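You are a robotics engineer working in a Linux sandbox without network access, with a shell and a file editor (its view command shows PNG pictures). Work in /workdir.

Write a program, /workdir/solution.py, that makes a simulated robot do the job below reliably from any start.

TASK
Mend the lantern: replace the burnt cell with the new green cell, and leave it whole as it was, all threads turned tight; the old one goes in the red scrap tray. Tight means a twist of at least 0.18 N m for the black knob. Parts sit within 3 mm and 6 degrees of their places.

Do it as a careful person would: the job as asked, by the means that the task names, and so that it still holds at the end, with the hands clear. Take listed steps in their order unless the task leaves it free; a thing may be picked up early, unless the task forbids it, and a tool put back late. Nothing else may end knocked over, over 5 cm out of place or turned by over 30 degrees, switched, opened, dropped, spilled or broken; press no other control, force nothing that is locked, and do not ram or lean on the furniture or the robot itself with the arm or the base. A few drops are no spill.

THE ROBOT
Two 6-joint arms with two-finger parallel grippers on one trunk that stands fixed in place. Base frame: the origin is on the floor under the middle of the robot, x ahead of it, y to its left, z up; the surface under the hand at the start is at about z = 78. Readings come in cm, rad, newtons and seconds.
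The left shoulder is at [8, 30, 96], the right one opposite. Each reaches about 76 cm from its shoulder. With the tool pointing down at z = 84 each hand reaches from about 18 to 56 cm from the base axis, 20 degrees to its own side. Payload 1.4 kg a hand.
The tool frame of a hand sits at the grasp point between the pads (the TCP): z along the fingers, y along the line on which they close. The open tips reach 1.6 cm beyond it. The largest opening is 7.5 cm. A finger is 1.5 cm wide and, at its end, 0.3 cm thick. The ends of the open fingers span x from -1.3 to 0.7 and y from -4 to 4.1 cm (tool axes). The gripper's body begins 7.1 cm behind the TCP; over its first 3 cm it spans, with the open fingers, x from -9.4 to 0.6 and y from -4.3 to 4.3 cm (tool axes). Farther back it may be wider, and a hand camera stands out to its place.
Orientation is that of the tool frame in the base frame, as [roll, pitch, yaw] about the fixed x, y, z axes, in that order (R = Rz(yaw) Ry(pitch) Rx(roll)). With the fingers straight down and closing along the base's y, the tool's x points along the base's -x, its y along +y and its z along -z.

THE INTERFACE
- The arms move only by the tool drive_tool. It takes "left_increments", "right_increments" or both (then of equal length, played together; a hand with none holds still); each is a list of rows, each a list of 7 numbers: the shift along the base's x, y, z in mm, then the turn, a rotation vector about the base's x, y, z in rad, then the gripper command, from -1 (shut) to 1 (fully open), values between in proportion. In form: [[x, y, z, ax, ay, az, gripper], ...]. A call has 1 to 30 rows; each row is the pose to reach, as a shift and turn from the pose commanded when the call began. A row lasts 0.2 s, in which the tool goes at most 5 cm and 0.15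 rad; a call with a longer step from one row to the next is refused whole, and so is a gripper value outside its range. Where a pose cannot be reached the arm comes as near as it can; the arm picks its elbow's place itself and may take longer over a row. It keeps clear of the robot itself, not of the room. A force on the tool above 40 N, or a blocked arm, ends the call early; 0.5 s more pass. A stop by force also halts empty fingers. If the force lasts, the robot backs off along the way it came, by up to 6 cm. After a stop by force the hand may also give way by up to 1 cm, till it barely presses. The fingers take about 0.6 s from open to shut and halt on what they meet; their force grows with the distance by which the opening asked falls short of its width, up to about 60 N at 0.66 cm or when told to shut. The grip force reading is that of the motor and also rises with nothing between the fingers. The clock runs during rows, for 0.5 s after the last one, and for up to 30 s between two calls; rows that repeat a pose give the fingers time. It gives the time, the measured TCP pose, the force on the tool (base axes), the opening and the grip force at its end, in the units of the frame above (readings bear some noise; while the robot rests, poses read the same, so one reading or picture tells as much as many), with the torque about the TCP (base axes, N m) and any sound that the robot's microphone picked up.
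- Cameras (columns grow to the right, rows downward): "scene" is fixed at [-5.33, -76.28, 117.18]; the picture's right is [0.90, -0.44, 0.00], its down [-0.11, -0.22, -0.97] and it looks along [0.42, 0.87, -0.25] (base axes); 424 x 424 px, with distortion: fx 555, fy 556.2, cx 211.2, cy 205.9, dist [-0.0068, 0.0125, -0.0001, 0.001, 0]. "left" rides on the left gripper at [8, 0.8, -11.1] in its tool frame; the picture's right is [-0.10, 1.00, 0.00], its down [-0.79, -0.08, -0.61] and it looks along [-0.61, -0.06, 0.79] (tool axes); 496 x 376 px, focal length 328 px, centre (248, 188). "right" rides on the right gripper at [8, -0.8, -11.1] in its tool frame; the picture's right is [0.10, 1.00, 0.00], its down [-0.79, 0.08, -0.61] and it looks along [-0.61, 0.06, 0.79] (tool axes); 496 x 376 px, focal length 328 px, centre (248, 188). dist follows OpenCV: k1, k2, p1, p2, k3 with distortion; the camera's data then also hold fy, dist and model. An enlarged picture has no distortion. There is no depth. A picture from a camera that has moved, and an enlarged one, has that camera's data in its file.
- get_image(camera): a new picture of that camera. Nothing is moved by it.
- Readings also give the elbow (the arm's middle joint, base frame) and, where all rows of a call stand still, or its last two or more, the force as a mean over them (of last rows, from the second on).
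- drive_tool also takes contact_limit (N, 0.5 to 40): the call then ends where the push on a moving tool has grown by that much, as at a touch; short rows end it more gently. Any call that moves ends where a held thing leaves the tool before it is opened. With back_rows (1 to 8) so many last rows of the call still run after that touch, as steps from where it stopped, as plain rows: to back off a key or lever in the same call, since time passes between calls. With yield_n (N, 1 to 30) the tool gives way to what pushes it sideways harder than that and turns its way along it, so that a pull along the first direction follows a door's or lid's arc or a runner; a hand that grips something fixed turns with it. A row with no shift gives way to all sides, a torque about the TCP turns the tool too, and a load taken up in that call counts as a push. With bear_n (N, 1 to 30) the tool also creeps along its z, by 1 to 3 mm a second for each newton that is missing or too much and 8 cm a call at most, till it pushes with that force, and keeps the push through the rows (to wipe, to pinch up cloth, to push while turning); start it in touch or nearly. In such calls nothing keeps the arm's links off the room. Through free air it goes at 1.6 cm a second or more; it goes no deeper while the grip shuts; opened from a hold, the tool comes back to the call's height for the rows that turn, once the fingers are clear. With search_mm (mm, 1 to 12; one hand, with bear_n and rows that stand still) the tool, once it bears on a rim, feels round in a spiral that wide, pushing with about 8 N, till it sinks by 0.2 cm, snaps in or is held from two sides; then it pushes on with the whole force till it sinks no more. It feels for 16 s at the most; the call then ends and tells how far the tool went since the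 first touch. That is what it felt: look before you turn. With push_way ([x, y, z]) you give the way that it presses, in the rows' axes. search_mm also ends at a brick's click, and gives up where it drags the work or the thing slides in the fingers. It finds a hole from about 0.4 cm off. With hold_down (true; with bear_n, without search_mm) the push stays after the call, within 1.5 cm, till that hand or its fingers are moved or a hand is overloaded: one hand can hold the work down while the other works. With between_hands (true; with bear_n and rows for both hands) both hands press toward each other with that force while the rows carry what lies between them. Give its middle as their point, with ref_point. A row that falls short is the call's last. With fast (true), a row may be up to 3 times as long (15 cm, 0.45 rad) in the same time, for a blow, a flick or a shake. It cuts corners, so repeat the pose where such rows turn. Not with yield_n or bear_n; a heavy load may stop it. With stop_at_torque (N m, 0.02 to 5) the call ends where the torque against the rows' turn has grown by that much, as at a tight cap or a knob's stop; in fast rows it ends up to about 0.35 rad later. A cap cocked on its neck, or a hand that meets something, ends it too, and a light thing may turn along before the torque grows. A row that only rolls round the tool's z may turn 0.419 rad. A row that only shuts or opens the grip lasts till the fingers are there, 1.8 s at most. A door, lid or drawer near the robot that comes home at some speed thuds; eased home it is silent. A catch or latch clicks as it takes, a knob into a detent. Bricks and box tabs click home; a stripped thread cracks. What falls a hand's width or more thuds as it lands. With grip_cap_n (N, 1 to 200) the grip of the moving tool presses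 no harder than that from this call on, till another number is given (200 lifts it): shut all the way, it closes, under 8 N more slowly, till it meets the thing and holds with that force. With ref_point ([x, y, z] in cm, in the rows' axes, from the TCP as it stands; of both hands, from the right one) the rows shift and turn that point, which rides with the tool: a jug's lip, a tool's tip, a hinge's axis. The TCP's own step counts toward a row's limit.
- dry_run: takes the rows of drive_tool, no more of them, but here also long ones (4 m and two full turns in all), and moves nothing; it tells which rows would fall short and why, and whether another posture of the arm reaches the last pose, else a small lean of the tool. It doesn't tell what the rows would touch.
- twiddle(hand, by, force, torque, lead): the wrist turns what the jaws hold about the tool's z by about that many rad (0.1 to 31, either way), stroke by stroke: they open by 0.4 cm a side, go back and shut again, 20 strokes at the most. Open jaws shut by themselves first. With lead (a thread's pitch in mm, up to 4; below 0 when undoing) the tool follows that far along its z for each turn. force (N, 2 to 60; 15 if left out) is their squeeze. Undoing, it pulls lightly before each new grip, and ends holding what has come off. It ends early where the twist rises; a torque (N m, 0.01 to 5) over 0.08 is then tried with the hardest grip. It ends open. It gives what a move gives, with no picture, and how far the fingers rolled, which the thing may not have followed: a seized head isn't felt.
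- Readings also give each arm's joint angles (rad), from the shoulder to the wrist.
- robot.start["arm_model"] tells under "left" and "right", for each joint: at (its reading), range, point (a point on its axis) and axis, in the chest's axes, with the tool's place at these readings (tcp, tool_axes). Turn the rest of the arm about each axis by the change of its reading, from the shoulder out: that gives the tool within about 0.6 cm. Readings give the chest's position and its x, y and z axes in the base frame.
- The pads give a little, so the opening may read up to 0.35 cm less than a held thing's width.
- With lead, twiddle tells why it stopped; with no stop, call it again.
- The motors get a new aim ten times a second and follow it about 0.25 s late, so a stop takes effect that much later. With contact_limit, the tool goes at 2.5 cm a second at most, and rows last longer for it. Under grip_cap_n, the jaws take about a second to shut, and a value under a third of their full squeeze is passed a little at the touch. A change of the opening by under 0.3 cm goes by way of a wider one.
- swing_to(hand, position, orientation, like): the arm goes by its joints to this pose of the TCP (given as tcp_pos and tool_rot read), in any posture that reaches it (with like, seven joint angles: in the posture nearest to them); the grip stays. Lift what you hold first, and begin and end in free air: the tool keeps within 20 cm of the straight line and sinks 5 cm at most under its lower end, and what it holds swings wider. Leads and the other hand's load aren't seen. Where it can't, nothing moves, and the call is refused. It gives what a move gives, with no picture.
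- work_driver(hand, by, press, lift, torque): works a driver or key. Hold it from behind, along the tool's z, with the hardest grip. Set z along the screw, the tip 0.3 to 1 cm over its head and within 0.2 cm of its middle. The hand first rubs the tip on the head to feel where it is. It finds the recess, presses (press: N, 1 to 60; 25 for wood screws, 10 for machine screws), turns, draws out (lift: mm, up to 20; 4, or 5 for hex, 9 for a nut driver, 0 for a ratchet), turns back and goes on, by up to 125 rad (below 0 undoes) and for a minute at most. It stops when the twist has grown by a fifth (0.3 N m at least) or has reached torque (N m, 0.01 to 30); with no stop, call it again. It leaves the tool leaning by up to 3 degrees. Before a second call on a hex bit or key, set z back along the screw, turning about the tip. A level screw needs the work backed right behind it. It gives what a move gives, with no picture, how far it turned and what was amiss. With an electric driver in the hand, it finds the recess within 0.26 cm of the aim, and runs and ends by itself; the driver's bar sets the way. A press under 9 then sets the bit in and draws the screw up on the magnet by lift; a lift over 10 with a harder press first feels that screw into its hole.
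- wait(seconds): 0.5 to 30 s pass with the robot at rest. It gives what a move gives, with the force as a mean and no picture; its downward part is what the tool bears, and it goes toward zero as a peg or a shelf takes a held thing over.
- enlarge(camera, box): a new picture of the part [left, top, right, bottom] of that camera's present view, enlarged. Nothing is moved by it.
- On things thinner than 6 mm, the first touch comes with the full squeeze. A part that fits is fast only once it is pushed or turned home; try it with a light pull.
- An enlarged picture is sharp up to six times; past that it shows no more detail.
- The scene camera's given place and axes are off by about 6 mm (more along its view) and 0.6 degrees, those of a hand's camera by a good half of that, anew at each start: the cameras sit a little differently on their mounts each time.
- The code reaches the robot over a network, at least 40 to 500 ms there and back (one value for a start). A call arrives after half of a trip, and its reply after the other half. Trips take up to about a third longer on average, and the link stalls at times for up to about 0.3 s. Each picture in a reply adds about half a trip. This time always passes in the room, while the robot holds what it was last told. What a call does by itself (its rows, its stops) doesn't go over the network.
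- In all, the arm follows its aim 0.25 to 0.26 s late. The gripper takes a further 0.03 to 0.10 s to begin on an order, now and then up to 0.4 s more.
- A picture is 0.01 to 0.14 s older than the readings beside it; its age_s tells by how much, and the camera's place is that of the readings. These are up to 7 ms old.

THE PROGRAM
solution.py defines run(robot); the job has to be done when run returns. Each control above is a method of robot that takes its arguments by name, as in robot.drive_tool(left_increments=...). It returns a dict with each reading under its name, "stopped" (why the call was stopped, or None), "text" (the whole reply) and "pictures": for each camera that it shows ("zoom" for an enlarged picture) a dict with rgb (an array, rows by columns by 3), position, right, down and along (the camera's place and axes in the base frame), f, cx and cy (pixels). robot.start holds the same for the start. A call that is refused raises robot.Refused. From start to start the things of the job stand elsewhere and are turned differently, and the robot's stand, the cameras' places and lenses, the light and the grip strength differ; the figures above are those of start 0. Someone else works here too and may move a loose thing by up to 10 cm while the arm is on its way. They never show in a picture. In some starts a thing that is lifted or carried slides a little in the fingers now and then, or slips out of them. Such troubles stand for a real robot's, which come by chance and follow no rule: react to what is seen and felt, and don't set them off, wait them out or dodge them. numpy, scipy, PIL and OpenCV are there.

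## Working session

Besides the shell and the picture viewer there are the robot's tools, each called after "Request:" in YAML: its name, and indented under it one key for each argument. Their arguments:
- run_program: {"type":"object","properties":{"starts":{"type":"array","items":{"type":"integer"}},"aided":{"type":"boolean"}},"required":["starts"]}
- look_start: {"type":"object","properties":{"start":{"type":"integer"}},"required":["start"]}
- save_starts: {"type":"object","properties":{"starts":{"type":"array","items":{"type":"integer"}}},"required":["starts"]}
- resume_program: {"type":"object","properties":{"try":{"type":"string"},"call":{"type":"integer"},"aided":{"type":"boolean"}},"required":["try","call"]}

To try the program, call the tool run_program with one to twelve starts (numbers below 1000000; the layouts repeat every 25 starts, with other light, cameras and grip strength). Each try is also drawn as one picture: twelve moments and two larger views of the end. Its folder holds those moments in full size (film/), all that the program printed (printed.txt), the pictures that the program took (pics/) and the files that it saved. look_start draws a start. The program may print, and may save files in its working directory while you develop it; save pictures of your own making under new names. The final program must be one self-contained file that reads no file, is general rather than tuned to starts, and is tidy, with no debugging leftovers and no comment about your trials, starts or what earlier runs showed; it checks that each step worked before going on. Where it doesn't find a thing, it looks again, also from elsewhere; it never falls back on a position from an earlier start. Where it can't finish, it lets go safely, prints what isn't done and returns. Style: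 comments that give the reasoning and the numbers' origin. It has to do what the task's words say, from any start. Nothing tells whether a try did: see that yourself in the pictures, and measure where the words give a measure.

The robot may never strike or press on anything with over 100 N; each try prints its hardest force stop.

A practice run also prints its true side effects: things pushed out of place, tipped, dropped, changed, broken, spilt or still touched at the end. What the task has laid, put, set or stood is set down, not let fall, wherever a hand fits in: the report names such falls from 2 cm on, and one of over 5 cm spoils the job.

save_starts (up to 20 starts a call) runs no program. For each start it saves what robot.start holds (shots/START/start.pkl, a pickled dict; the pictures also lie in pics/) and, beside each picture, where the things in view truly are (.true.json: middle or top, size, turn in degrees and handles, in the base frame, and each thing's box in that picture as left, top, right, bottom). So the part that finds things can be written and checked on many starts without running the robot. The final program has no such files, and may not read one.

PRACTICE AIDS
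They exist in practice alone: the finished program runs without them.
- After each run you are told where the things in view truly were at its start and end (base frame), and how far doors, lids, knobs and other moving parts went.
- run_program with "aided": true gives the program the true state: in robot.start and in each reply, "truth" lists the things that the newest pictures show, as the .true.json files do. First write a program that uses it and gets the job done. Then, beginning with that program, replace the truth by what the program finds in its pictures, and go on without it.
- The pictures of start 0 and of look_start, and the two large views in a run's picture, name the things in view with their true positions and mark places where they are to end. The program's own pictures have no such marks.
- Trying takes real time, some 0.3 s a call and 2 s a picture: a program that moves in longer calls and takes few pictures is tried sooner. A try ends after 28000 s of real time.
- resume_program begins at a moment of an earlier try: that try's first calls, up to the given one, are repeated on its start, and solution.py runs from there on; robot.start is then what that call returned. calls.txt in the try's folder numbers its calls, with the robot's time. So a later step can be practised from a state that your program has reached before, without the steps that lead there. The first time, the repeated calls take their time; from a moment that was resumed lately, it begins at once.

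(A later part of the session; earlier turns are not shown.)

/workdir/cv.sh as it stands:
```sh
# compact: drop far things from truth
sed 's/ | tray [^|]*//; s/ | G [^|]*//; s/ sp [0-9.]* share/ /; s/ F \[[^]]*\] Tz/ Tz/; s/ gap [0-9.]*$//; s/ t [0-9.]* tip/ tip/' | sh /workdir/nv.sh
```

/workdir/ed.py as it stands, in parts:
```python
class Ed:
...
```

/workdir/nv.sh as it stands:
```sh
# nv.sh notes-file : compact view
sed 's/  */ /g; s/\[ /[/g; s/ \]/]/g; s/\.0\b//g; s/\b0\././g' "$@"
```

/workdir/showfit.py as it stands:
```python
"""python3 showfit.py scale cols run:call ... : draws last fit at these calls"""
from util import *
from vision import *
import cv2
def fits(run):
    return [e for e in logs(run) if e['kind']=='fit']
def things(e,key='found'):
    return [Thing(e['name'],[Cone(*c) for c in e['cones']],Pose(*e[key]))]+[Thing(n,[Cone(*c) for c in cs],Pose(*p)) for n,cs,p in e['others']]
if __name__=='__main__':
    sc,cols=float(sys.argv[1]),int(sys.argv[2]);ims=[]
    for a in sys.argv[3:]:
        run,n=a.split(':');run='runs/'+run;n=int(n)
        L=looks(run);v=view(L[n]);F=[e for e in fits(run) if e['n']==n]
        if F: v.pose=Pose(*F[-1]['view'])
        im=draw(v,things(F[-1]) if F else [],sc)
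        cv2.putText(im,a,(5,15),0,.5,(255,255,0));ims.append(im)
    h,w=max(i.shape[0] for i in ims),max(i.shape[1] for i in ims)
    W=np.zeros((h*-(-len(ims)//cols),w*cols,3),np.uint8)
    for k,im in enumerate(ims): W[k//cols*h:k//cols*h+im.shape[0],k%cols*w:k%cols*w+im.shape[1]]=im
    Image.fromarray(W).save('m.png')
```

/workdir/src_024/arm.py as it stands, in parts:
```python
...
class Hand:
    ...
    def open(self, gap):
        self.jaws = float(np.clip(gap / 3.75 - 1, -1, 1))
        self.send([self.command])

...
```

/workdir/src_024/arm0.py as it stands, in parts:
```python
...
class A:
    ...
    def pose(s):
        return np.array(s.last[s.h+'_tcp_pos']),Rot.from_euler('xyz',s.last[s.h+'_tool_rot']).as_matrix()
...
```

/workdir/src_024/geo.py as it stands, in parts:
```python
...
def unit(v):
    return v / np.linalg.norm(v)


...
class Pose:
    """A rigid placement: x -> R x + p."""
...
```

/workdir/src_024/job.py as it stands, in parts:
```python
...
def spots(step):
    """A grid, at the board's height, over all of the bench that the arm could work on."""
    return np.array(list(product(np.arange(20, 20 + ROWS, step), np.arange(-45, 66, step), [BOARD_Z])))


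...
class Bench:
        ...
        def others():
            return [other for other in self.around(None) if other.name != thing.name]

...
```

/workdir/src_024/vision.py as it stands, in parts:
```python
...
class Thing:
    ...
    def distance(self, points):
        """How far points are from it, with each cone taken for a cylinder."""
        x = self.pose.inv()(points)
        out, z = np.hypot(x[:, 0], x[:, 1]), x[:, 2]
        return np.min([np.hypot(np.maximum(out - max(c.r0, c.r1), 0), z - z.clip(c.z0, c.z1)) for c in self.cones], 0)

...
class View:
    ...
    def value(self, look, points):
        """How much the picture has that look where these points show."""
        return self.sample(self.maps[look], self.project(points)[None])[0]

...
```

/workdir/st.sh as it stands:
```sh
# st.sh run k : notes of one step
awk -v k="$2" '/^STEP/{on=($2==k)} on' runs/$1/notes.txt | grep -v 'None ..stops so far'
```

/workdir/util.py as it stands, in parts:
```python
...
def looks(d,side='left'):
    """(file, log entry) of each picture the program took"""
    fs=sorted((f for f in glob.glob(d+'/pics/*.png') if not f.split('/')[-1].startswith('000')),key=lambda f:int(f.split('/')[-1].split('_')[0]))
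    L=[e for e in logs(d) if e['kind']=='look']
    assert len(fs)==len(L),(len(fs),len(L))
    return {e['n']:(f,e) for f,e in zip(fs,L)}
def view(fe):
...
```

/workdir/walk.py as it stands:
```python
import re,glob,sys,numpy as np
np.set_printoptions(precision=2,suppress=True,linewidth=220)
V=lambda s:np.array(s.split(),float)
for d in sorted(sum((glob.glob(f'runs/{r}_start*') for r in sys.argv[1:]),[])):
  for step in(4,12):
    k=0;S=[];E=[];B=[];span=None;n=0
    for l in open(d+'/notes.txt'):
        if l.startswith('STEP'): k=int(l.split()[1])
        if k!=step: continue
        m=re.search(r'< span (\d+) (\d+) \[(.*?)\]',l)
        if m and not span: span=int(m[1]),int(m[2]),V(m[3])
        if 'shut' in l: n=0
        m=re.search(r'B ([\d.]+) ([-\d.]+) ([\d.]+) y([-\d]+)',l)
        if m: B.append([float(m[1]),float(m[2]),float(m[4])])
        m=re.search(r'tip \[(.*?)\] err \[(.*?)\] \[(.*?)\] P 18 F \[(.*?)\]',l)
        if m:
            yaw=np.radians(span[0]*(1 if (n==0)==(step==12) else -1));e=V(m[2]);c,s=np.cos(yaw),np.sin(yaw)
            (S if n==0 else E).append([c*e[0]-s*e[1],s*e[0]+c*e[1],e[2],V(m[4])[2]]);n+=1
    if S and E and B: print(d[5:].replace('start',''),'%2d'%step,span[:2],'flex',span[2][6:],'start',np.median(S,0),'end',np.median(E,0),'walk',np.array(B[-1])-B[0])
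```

```bash
cd /workdir; python3 walk.py 024 | sh nv.sh | grep '_150' | cut -c1-130; sh st.sh 024_start150 12 | grep -E 'mv|shut|span|fit.*lantern|= rel' | sed 's/ t [0-9.]* tip/ tip/; s/= rel.*\(K [^|]*\)|.*\(B [^|]*\).*/\1 \2/; s/ sp [0-9.]* share//' | sh nv.sh | cut -c1-130 | tail -62 | head -52; sh st.sh 024_start150 12 | grep span | sh nv.sh
```

```text
024_150 4 (100, 15) flex [-.03 .77] start [.04 -.11 -.44 18.] end [.15 -.06 -.3 16.] walk [-1.1 .4 11.]
024_150 12 (100, 15) flex [-.01 .81] start [.23 -.06 -.51 18.5] end [.22 -.26 -.56 14.] walk [-1.9 1.2 -46.]
 mv 428 tip [40.56 14.19 13.8] err [-.13 -.11 -.52] [-.2 -.1 .3] P 18 F [4. -3. 18.] Tz -.04 gap 2.67
 mv 430 tip [40.81 14.65 13.66] err [.23 .25 -.65] [-.1 .9 .2] P 18 F [-2. -1. 14.] Tz .11 gap 2.7
 mv 433 tip [40.55 14.16 14.26] err [-.16 -.12 -.] [-.4 .2 -.1] P 0 F [-6. 3. -2.] Tz -.03 gap 5.48
 fit 434 lantern .91 foot [40.41 14.64 .01] tilt [.2 .4] moved [-.13 .04 .01]
 K 43.8 15.2 93.7 y-6 B 43.8 15.2 86.2 y-92
 mv 435 tip [40.29 14.35 13.9] err [-.07 .06 -.35] [.1 .6 .2] P 0 F [5. -2. 2.] Tz .01 gap 5.48
 mv 436 tip [40.41 14.41 14.07] err [.02 -.04 -.18] [.2 .1 .2] P 0 F [3. -2. -.] Tz 0 gap 5.48
 shut 40 2.7 35.2
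 mv 438 tip [40.51 14.26 13.7] err [-.1 -.15 -.55] [-.2 -.1 .] P 18 F [2. -1. 19.] Tz -.03 gap 2.7
 mv 440 tip [40.76 14.7 13.7] err [.21 .28 -.55] [-.1 .7 .1] P 18 F [-3. -1. 14.] Tz .13 gap 2.7
 mv 443 tip [40.56 14.29 14.16] err [-.05 -.2 -.03] [-.5 .1 .] P 0 F [-4. 3. -2.] Tz -.04 gap 5.51
 fit 444 lantern .89 foot [40.33 14.64 .02] tilt [. .5] moved [-.11 -. .02]
 K 43.7 15.3 93.6 y154 B 43.7 15.3 86.2 y-94
 mv 445 tip [40.2 14.47 14.03] err [.04 .06 -.17] [-.1 .4 .3] P 0 F [6. -2. 1.] Tz -.01 gap 5.51
 shut 40 2.67 34.8
 mv 447 tip [40.59 14.25 13.71] err [-.07 -.36 -.49] [-.2 . .3] P 18 F [-1. 2. 16.] Tz -.07 gap 2.67
 mv 449 tip [40.56 14.64 13.66] err [.31 .26 -.54] [-.1 .6 .1] P 18 F [-4. -. 14.] Tz .12 gap 2.67
 mv 452 tip [40.33 14.16 14.17] err [-.22 -.13 .02] [-.4 -. -.2] P 0 F [-5. 4. -2.] Tz -.06 gap 5.48
 fit 453 lantern .92 foot [40.16 14.61 -.01] tilt [.4 .4] moved [-.13 -.04 -.01]
 K 43.6 15.3 93.6 y-46 B 43.6 15.3 86.2 y-96
 mv 454 tip [39.96 14.39 14.1] err [-.04 .22 -.02] [-. .3 .] P 0 F [4. -1. 1.] Tz -.01 gap 5.48
 mv 455 tip [40.37 14.33 14.15] err [-.01 -.17 .03] [. -.4 .] P 0 F [-5. 2. -2.] Tz -.05 gap 5.48
 shut 40 2.67 35.2
 mv 457 tip [40.28 14.27 13.82] err [-.08 -.1 -.3] [-.2 -.3 .1] P 18 F [4. -2. 20.] Tz -.06 gap 2.67
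 mv 459 tip [40.59 14.75 13.83] err [.14 .24 -.29] [-.1 .3 .7] P 18 F [-1. -2. 16.] Tz .14 gap 2.67
 mv 462 tip [40.31 14.2 14.08] err [-.13 -.16 .01] [-.3 .1 .1] P 0 F [-5. 3. -2.] Tz -.05 gap 5.48
 fit 463 lantern .89 foot [40.13 14.71 .03] tilt [.5 .2] moved [-.05 .05 .03]
 K 43.5 15.3 93.5 y115 B 43.5 15.3 86.2 y-97
 mv 464 tip [40.12 14.43 13.99] err [.01 .06 -.11] [.1 . .2] P 0 F [6. -3. 1.] Tz -.03 gap 5.48
 shut 40 2.67 34.2
 mv 466 tip [40.44 14.19 13.7] err [-.15 -.3 -.4] [-.2 . .2] P 18 F [-3. 3. 16.] Tz -.04 gap 2.67
 mv 468 tip [40.51 14.77 13.64] err [.18 .21 -.45] [-.1 1. .4] P 18 F [-2. -2. 16.] Tz .14 gap 2.7
 mv 471 tip [40.31 14.12 14.08] err [-.24 -.2 .04] [-.4 .3 -.1] P 0 F [-5. 3. -2.] Tz 0 gap 5.48
 fit 472 lantern .92 foot [40.14 14.74 .01] tilt [.1 .1] moved [-.07 .01 .01]
 K 43.5 15.3 93.5 y-86 B 43.5 15.3 86.2 y-98
 mv 473 tip [40.02 14.39 14.08] err [-.03 .05 .06] [-. .2 .1] P 0 F [5. -2. 2.] Tz -.07 gap 5.48
 shut 60 2.67 59.6
 mv 475 tip [40.13 14.2 13.17] err [-.19 -.11 -.85] [-.2 .6 -.] P 27 F [1. 1. 26.] Tz -.04 gap 2.67
 mv 476 tip [39.99 14.28 13.65] err [-.05 -.28 -.37] [-.4 . 1.1] P 27 F [3. -3. 23.] Tz .06 gap 2.67
 mv 477 tip [39.95 14.31 13.65] err [-.04 -.27 -.36] [-.3 . 1.1] P 27 F [3. -3. 23.] Tz .06 gap 2.67
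 mv 478 tip [39.84 14.31 13.66] err [-.11 -.27 -.35] [-.6 -.2 .8] P 27 F [4. -4. 23.] Tz .09 gap 2.67
 mv 479 tip [39.81 14.33 13.64] err [-.09 -.31 -.37] [-.5 .1 1.1] P 27 F [3. -4. 24.] Tz .16 gap 2.67
 mv 480 tip [39.76 14.36 13.64] err [-.1 -.33 -.36] [-.5 .2 1.] P 27 F [3. -4. 23.] Tz .22 gap 2.67
 mv 481 tip [39.68 14.42 13.66] err [-.14 -.32 -.35] [-.6 .1 1.2] P 27 F [3. -4. 23.] Tz .21 gap 2.67
 mv 482 tip [39.6 14.44 13.64] err [-.17 -.36 -.36] [-.5 .5 1.6] P 27 F [2. -3. 23.] Tz .29 gap 2.67
 mv 483 tip [39.5 14.57 13.65] err [-.24 -.33 -.35] [-.5 .5 1.5] P 27 F [1. -4. 24.] Tz .3 gap 2.67
 mv 484 tip [39.4 14.58 13.15] err [-.24 -.44 -.86] [-.1 1.8 2.2] P 27 F [1. -4. 29.] Tz .37 gap 2.67
 mv 485 tip [39.17 14.86 13.67] err [-.52 -.41 -.34] [.2 1.6 2.4] P 27 F [-. -3. 19.] Tz .35 gap 2.67
 mv 486 tip [39.02 15.01 13.23] err [-.62 -.5 -.78] [.9 2.9 2.5] P 27 F [-3. -1. 23.] Tz .37 gap 2.67
 mv 487 tip [38.8 15.35 13.22] err [-.92 -.55 -.79] [1.7 3.5 2.4] P 27 F [-2. -2. 25.] Tz .39 gap 2.67
 mv 490 tip [40.16 14.29 13.93] err [-.09 -.1 -.08] [-.4 -. .2] P 0 F [-5. 4. -1.] Tz -.05 gap 5.45
 fit 491 lantern .96 foot [38.99 15.36 -.] tilt [-. -.1] moved [-1.17 .6 -.]
 < span 100 15 [-. .35 .36 7.37 -1.17 .7 -.01 .81] -.5239310220601038 [.03 -.09 .96]
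```

```bash
cd /workdir; sh st.sh 024_start170 8 | grep -vE '^ +mv' | sh cv.sh | cut -c1-150 | head -44; echo ....; sh st.sh 024_start170 12 | grep -vE '^ +mv' | sh cv.sh | cut -c1-150 | head -16
```

```text
STEP 8 load call 298 t 540.4 real 833
 > fetch new cell 30
 < way_in (0, 30) new cell [26.26 54.61 78.66] [30, 36, 42, 48, 54] rise 2244
 > take new cell 0 30
 fit 301 new cell .02 foot [26.24 54.69 -.12] tilt [. -.] moved [-.02 .08 .02]
 ## TROUBLE the new cell isn't where it was
 > free_hand
 > take_stock
 fit 306 lantern .93 foot [43.32 29.35 .07] tilt [-.4 .] moved [.16 .02 .07]
 = rel head -104 || gc 55.5 -7.4 82 y13 | gc 43.7 28.8 82.5 y175 | T 41.6 15.9 82.1 y-103| H 41.8 41.4 79.9 y-65 | K 51.7 38.3 79.6 y-61 | bc 47.8 -19
 < see_button False rise 2244
 > find_part new cell
 > find new cell 1 50.5
 fit 308 new cell .78 foot [26.7 57.28 -.07] tilt [.5 -.3] moved [-.13 -.15 -.07]
 fit 308 new cell .65 foot [25.86 55.43 .13] tilt [.6 -.1] moved [.02 .47 .13]
 fit 308 new cell .17 foot [27.45 47.96 -.02] tilt [. -.1] moved [.11 -.14 -.02]
 fit 310 new cell .69 foot [26.73 54.8 -.44] tilt [-.1 -.2] moved [-. -2.48 -.37]
 fit 312 new cell .42 foot [23.68 -4.32 -.03] tilt [.4 .1] moved [-.21 .02 -.03]
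 fit 312 new cell .44 foot [23.3 -2.81 .16] tilt [.5 -.1] moved [-.1 -.44 .16]
 fit 312 new cell .55 foot [24.1 -6.04 -.15] tilt [.5 .3] moved [-.28 .26 -.15]
 fit 312 new cell .43 foot [23.42 -.24 -.06] tilt [.1 .2] moved [-.01 .18 -.06]
 fit 314 new cell .69 foot [22.76 -14.1 -.17] tilt [.1 .1] moved [-.18 .52 -.17]
 fit 314 new cell .76 foot [22.19 -12.34 -.21] tilt [.4 .3] moved [-.24 .33 -.21]
 fit 314 new cell .86 foot [24.53 -19.52 -.11] tilt [.2 .] moved [.13 . -.11]
 fit 314 new cell .86 foot [23.93 -17.4 -.21] tilt [.1 .1] moved [.01 .17 -.21]
 fit 316 new cell .11 foot [24.54 -19.46 -.02] tilt [.1 -.] moved [.01 .06 .09]
 fit 318 new cell .11 foot [23.22 -16.38 -.31] tilt [.9 -.5] moved [-.66 .99 -.1]
 fit 320 new cell .41 foot [28.61 35.68 -.06] tilt [.3 -.1] moved [.29 -.17 -.06]
 fit 320 new cell .29 foot [28.52 38.11 -.18] tilt [.4 -.1] moved [-.28 -.2 -.18]
 fit 320 new cell .41 foot [28.21 33.12 -.15] tilt [.2 -.1] moved [.38 -.29 -.15]
 fit 320 new cell .52 foot [29.17 41.06 .02] tilt [.8 -.2] moved [-.1 .31 .02]
 fit 322 new cell .44 foot [29.55 10.78 .08] tilt [.6 .] moved [-.21 -.08 .08]
 fit 322 new cell .32 foot [63.9 2.37 .54] tilt [.2 .] moved [.3 -.16 .54]
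 fit 322 new cell .50 foot [29.56 15.98 -.32] tilt [-1.6 .1] moved [.16 .72 -.32]
 fit 322 new cell .52 foot [29.36 17.87 -.3] tilt [-.2 .2] moved [.04 .65 -.31]
 fit 326 new cell .87 foot [49.3 -20.14 -.36] tilt [.3 .1] moved [-.57 .36 -.36]
 fit 326 new cell .46 foot [47.64 -16.77 .13] tilt [-. .1] moved [.2 -.18 .13]
 fit 326 new cell .36 foot [50.75 -22.68 .1] tilt [.3 .2] moved [-.1 -.21 .1]
 fit 326 new cell .35 foot [46.64 -14.91 .19] tilt [-.1 -.2] moved [.17 -.3 .19]
 fit 328 new cell .94 foot [50.01 -19.93 -.18] tilt [.1 .1] moved [.7 .21 .18]
 > fetch new cell 30
 < way_in (15, 48) new cell [50.01 -19.93 78.62] [30, 36, 42, 48, 54] rise 2244
 > take new cell 15 48
 fit 331 new cell .60 foot [49.35 -19.91 -.6] tilt [.1 .1] moved [-.66 .03 -.42]
....
STEP 12 screw call 511 t 890.2 real 1295
 < span 75 15 [-. 1.6 -.42 -1.94 .37 -4.79 -.04 .65] .35489375845295346 [-.16 .2 -.01]
 > fetch knob 15
 < way_in (-15, 15) knob [52.75 38.48 78.83] [15, 30, 36, 42, 48, 54] rise 2244
 > take knob -15 15
 fit 514 knob 1.00 foot [54.18 37.81 -.02] tilt [. .] moved [1.43 -.67 -.05]
 = rel head 1 || gc 42.5 27 82.5 y143 | T 42.4 28.4 86.9 y-84| H 42.4 28.4 91.4 y-84 | K 56.4 35.9 79.7 y-64 t1 | B 42.4 28.4 86.2 y-85
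 fit 516 knob .10 foot [54.5 37.66 .44] tilt [-. .] moved [.31 -.15 .46]
 ## TROUBLE the knob isn't where it was
 > free_hand
 > take_stock
 < TIGHT WAY -.4707401500849917 3
 fit 521 lantern .86 foot [43.57 28.76 -.02] tilt [.2 .1] moved [.19 -.03 -.02]
 = rel head 1 || gc 42.5 27 82.5 y143 | T 42.4 28.4 86.9 y-84| H 42.4 28.4 91.4 y-84 | K 56.6 35.8 79.6 y-63 | B 42.4 28.4 86.2 y-85
 < see_button True rise 2244
 > find_part knob
```

```bash
cd /workdir; sh st.sh 024_start170 2 | sh cv.sh | cut -c1-130 | head -30; grep -oE '^STEP [0-9]+|fit [0-9]+|K [0-9.]+ [0-9.]+ [0-9.]+ y[-0-9]+( t[0-9]+)?' runs/024_start170/notes.txt | awk '/^STEP/{s=$2;next}/^fit/{n=$2;next}{if(s>=5&&$0!=l)print s,n,$0;l=$0}' | head -12; sh st.sh 024_start170 12 | sh cv.sh | cut -c1-130 | head -12;  sh st.sh 024_start170 11 | sh cv.sh | grep mv | cut -c1-130 | tail -3
```

```text
STEP 2 locate_cell call 19 t 33 real 40
 > find_part new cell
 > find new cell 1 -22
 mv 20 tip [26.48 21.78 23.04] err [.05 .03 .04] [.2 -.2 .3] P 0 Tz .01
 fit 21 new cell .44 foot [23.72 -3.02 .04] tilt [.1 -.] moved [-.19 -.16 .04]
 fit 21 new cell .47 foot [24.13 -4.61 -.11] tilt [-. -.] moved [-.28 .21 -.11]
 fit 21 new cell .39 foot [23.82 -.45 -.16] tilt [-.2 .] moved [.38 .45 -.16]
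 fit 21 new cell .81 foot [62.52 1.2 -.12] tilt [-.1 -.] moved [-.12 .13 -.12]
 mv 22 tip [17.73 11.27 22.91] err [.11 .01 -.09] [.2 .1 -.1] P 0 Tz .01
 fit 23 new cell .60 foot [22.76 -14.73 -.17] tilt [.5 .4] moved [-.15 .4 -.17]
 fit 23 new cell .80 foot [22.25 -13.11 -.01] tilt [.6 .2] moved [-.17 .05 -.01]
 fit 23 new cell .85 foot [23.95 -17.96 -.18] tilt [.3 .2] moved [.05 .1 -.18]
 fit 23 new cell .85 foot [24.52 -19.98 -.14] tilt [.4 .2] moved [.14 .05 -.14]
 mv 24 tip [16.23 -9.03 9.7] err [-.02 -.11 .24] [-.5 . -.1] P 0 Tz -.02
 fit 25 new cell .16 foot [23.17 -17.02 -.68] tilt [.3 .7] moved [-.78 .97 -.5]
 mv 26 tip [17.14 -10.85 9.6] err [.08 .22 .11] [-.2 -.1 .5] P 0 Tz .03
 fit 27 new cell .05 foot [24.54 -19.88 -.04] tilt [.3 .2] moved [.01 .1 .1]
 mv 28 tip [27.29 35.79 22.99] err [.07 .07 -.01] [.1 .5 -.1] P 0 Tz .05
 fit 29 new cell .69 foot [26.57 56.88 -.05] tilt [.4 -.2] moved [-.27 -.05 -.05]
 fit 29 new cell .62 foot [25.94 55.47 .15] tilt [.5 -.1] moved [.09 .51 .15]
 fit 29 new cell .45 foot [64.58 13.02 .7] tilt [.3 .3] moved [.99 -.28 .7]
 mv 30 tip [22.83 45.42 9.26] err [-.21 .13 -.33] [-.9 .6 -.1] P 0 Tz -.08
 fit 31 new cell .79 foot [26.26 54.61 -.14] tilt [.9 -.4] moved [-.28 -2.29 -.09]
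12 514 K 56.4 35.9 79.7 y-64 t1
12 521 K 56.6 35.8 79.6 y-63
12 534 K 53.4 36.3 82.8 y-64 t1
12 536 K 36.6 28.5 95.5 y-57
12 539 K 39.4 28.5 95.4 y-57 t1
12 541 K 42.3 28.4 95 y-57
12 544 K 42.4 28.3 94 y-57
12 556 K 42.4 28.7 94 y-132
12 565 K 42.5 28.7 94 y78
12 572 K 42.5 28.7 93.9 y-72
12 579 K 42.4 28.7 93.9 y138
12 586 K 42.4 28.7 93.8 y-12
STEP 12 screw call 511 t 890.2 real 1295
 < span 75 15 [-. 1.6 -.42 -1.94 .37 -4.79 -.04 .65] .35489375845295346 [-.16 .2 -.01]
 > fetch knob 15
 < way_in (-15, 15) knob [52.75 38.48 78.83] [15, 30, 36, 42, 48, 54] rise 2244
 > take knob -15 15
 mv 513 tip [47.51 39.03 4.47] err [.06 .11 .24] [.2 -.4 .4] P 0 Tz .03
 fit 514 knob 1.00 foot [54.18 37.81 -.02] tilt [. .] moved [1.43 -.67 -.05]
 = rel head 1 || gc 42.5 27 82.5 y143 | T 42.4 28.4 86.9 y-84| H 42.4 28.4 91.4 y-84 | K 56.4 35.9 79.7 y-64 t1 | B 42.4 28.4 86.2
 mv 515 tip [52.56 37.87 1.44] err [-.02 -.11 .26] [-.2 .1 .] P 0 Tz -.06
 fit 516 knob .10 foot [54.5 37.66 .44] tilt [-. .] moved [.31 -.15 .46]
 ## TROUBLE the knob isn't where it was
 > free_hand
 mv 506 tip [43.23 28.72 13.64] err [.1 -.1 -.01] [. -.3 -.1] P .5 Tz .03
 mv 507 tip [43.34 28.72 12.82] err [.22 -.1 .57] [. -.3 -.1] P .5 Tz .01
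 mv 510 tip [38.46 28.95 16.76] err [.12 .13 -.05] [-. -.2 .] P 0 Tz -.02
```

```bash
cd /workdir; python3 showfit.py 1 3 024_start170:21 024_start170:29 024_start170:31 024_start170:514 024_start170:516 024_start170:521; grep -oE '^STEP [0-9]+|fit [0-9]+|K [0-9.]+ [0-9.]+ [0-9.]+ y[-0-9]+( t[0-9]+)?' runs/024_start170/notes.txt | awk '/^STEP/{s=$2;next}/^fit/{n=$2;next}{if(s>=5&&s<12)print s,n,$0}' | tail -3
```

```text
11 501 K 51.7 38.3 79.6 y-61
11 505 K 51.7 38.3 79.6 y-61
11 511 K 51.7 38.3 79.6 y-61
```

View /workdir/m.png

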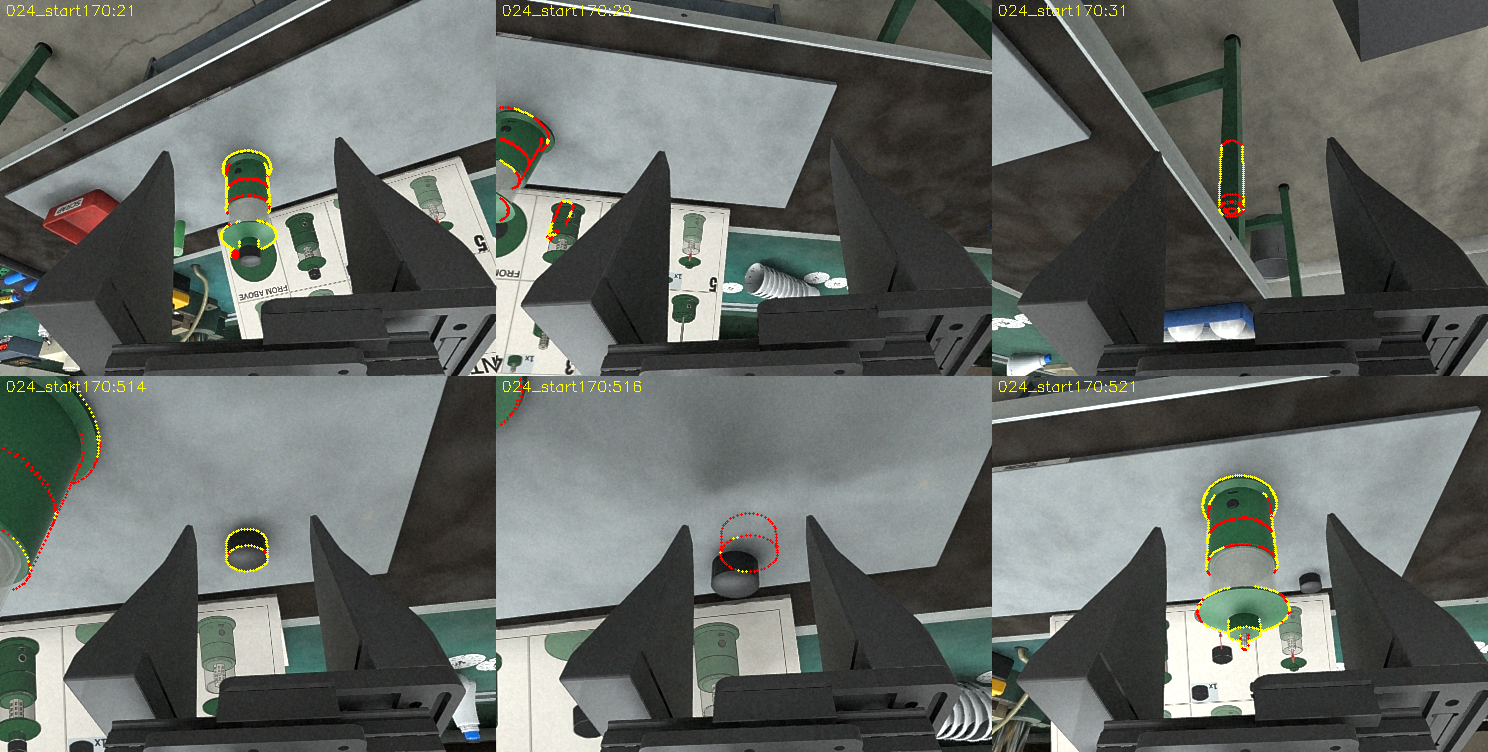

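```bash
cd /workdir; cat > e10.py <<'E'
from ed import Ed
r=Ed('job')
r('''        The leaflet has pictures of the parts, so a find counts only if it holds from another side.
        """
        margin = max(0.35, thing.radius / 6)
''','''        The leaflet has pictures of the parts, so a find counts only if it holds from another side.
        The bench's legs are green too, so the search keeps near the board, once that is known.
        """
        margin = max(0.35, thing.radius / 6)
        board = spots(1)[self.bare if self.bare.any() else slice(None), 0]
''')
r('''            taken = any(other.distance(pose.p[None]) < 0.5 for other in others())
            if taken or (green and thing.cones[0].look != "green"):
''','''            before = pose.p + unit((view.pose.p - pose.p) * [1, 1, 0]) * (thing.radius + 1)
            endless = view.value("green", before[None])[0] > 0.15
            taken = any(other.distance(pose.p[None]) < 0.5 for other in others())
            if taken or endless or (green and thing.cones[0].look != "green"):
''')
r('''            feet = spots(1.4 * margin)
''','''            feet = spots(1.4 * margin)
            feet = feet[(feet[:, 0] > board.min() - 4) & (feet[:, 0] < board.max() + 3)]
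''')
E
python3 e10.py; cat > t29.py <<'E'
# green before the foot, for all accepted finds
from showfit import *
from geo import *
import re
out=[]
for d in sorted(glob.glob('runs/024_start*')+glob.glob('runs/021_start*')):
    L=looks(d);T=open(d+'/notes.txt').read()
    ns=set()
    for blk in re.findall(r'  > find .*?(?=\n  [<>]|\nSTEP)',T,re.S): ns|=set(map(int,re.findall(r'fit (\d+) ',blk)[:12]))
    for e in fits(d):
        if e['n'] in ns and e['share']>.65 and e['spread'][0]>=.8 and e['spread'][3]>=2:
            v=view(L[e['n']]);v.pose=Pose(*e['view']);t=things(e)[0];p=t.pose.p
            g=v.value('green',(p+unit((v.pose.p-p)*[1,1,0])*(t.radius+1))[None])[0]
            out.append((round(float(g),2),d[5:],e['n'],e['name'],round(float(e['share']),2),p[:2].round(0).tolist()))
out.sort(reverse=True);print(len(out))
for o in out[:28]: print(*o)
E
python3 t29.py
```

```text
187
0.34 024_start170 308 new cell 0.78 [27.0, 57.0]
0.32 024_start170 310 new cell 0.69 [27.0, 55.0]
0.31 024_start170 348 new cell 0.8 [27.0, 58.0]
0.31 024_start155 23 new cell 0.84 [23.0, -19.0]
0.3 024_start164 23 new cell 0.67 [24.0, -4.0]
0.29 024_start170 340 new cell 0.86 [24.0, -17.0]
0.29 024_start170 340 new cell 0.83 [22.0, -12.0]
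0.29 024_start170 340 new cell 0.78 [22.0, -13.0]
0.29 024_start170 23 new cell 0.85 [25.0, -20.0]
0.29 024_start152 23 new cell 0.65 [24.0, -13.0]
0.29 021_start140 29 new cell 0.8 [22.0, -9.0]
0.29 021_start130 23 new cell 0.85 [23.0, -20.0]
0.28 024_start174 25 new cell 0.85 [23.0, -17.0]
0.28 024_start174 25 new cell 0.85 [23.0, -19.0]
0.28 024_start170 314 new cell 0.86 [25.0, -20.0]
0.28 024_start170 314 new cell 0.86 [24.0, -17.0]
0.28 024_start170 23 new cell 0.85 [24.0, -18.0]
0.28 024_start170 23 new cell 0.8 [22.0, -13.0]
0.28 024_start165 29 new cell 0.86 [24.0, -14.0]
0.28 024_start165 23 new cell 0.82 [25.0, -6.0]
0.28 024_start164 29 new cell 0.85 [24.0, -15.0]
0.28 024_start161 25 new cell 0.85 [23.0, -18.0]
0.28 024_start161 25 new cell 0.82 [24.0, -21.0]
0.28 024_start154 23 new cell 0.66 [25.0, -7.0]
0.28 021_start143 23 new cell 0.86 [25.0, -6.0]
0.28 021_start143 23 new cell 0.79 [24.0, -4.0]
0.28 021_start140 29 new cell 0.84 [24.0, -14.0]
0.28 021_start135 23 new cell 0.66 [23.0, -5.0]
```

```bash
cd /workdir && ls && wc -l src/*.py && cat t29.py && cat e10.py
```

```text
all010.pkl
all010b.pkl
an1.py
an2.py
build.py
creep.py
cv.sh
d1.py
d2.py
d3.py
d4.py
d5.py
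d6.py
d7.py
e1.py
e10.py
e2.py
e3.py
e4.py
e5.py
e6.py
e7.py
e8.py
e9.py
ed.py
kin.py
m.png
m0.png
m1.png
m2.png
mock.py
mont.py
nv.sh
ov.sh
pics
runs
scr.py
shots
showfit.py
sim2.py
sims.sh
slips.py
sn.sh
solution.py
src
src_016
src_017
src_019
src_021
src_024
src_old
st.sh
start0
sum.sh
t1.py
t10.py
t11.py
t12.py
t13.py
t14.py
t15.py
t16.py
t17.py
t18.py
t19.py
t2.py
t20.py
t21.py
t22.py
t23.py
t24.py
t25.py
t26.py
t27.py
t28.py
t29.py
t3.py
t4.py
t5.py
t6.py
t7.py
t8.py
t9.py
tab.py
tight.py
util.py
walk.py
   311 src/arm.py
    36 src/arm0.py
    91 src/arm1.py
    89 src/dev.py
    19 src/devlog.py
   107 src/ex1.py
    17 src/ex2.py
    10 src/ex3.py
   114 src/geo.py
  1143 src/job.py
    26 src/parts.py
   117 src/vis0.py
   264 src/vision.py
  2344 total
# green before the foot, for all accepted finds
from showfit import *
from geo import *
import re
out=[]
for d in sorted(glob.glob('runs/024_start*')+glob.glob('runs/021_start*')):
    L=looks(d);T=open(d+'/notes.txt').read()
    ns=set()
    for blk in re.findall(r'  > find .*?(?=\n  [<>]|\nSTEP)',T,re.S): ns|=set(map(int,re.findall(r'fit (\d+) ',blk)[:12]))
    for e in fits(d):
        if e['n'] in ns and e['share']>.65 and e['spread'][0]>=.8 and e['spread'][3]>=2:
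            v=view(L[e['n']]);v.pose=Pose(*e['view']);t=things(e)[0];p=t.pose.p
            g=v.value('green',(p+unit((v.pose.p-p)*[1,1,0])*(t.radius+1))[None])[0]
            out.append((round(float(g),2),d[5:],e['n'],e['name'],round(float(e['share']),2),p[:2].round(0).tolist()))
out.sort(reverse=True);print(len(out))
for o in out[:28]: print(*o)
from ed import Ed
r=Ed('job')
r('''        The leaflet has pictures of the parts, so a find counts only if it holds from another side.
        """
        margin = max(0.35, thing.radius / 6)
''','''        The leaflet has pictures of the parts, so a find counts only if it holds from another side.
        The bench's legs are green too, so the search keeps near the board, once that is known.
        """
        margin = max(0.35, thing.radius / 6)
        board = spots(1)[self.bare if self.bare.any() else slice(None), 0]
''')
r('''            taken = any(other.distance(pose.p[None]) < 0.5 for other in others())
            if taken or (green and thing.cones[0].look != "green"):
''','''            before = pose.p + unit((view.pose.p - pose.p) * [1, 1, 0]) * (thing.radius + 1)
            endless = view.value("green", before[None])[0] > 0.15
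            taken = any(other.distance(pose.p[None]) < 0.5 for other in others())
            if taken or endless or (green and thing.cones[0].look != "green"):
''')
r('''            feet = spots(1.4 * margin)
''','''            feet = spots(1.4 * margin)
            feet = feet[(feet[:, 0] > board.min() - 4) & (feet[:, 0] < board.max() + 3)]
''')
```

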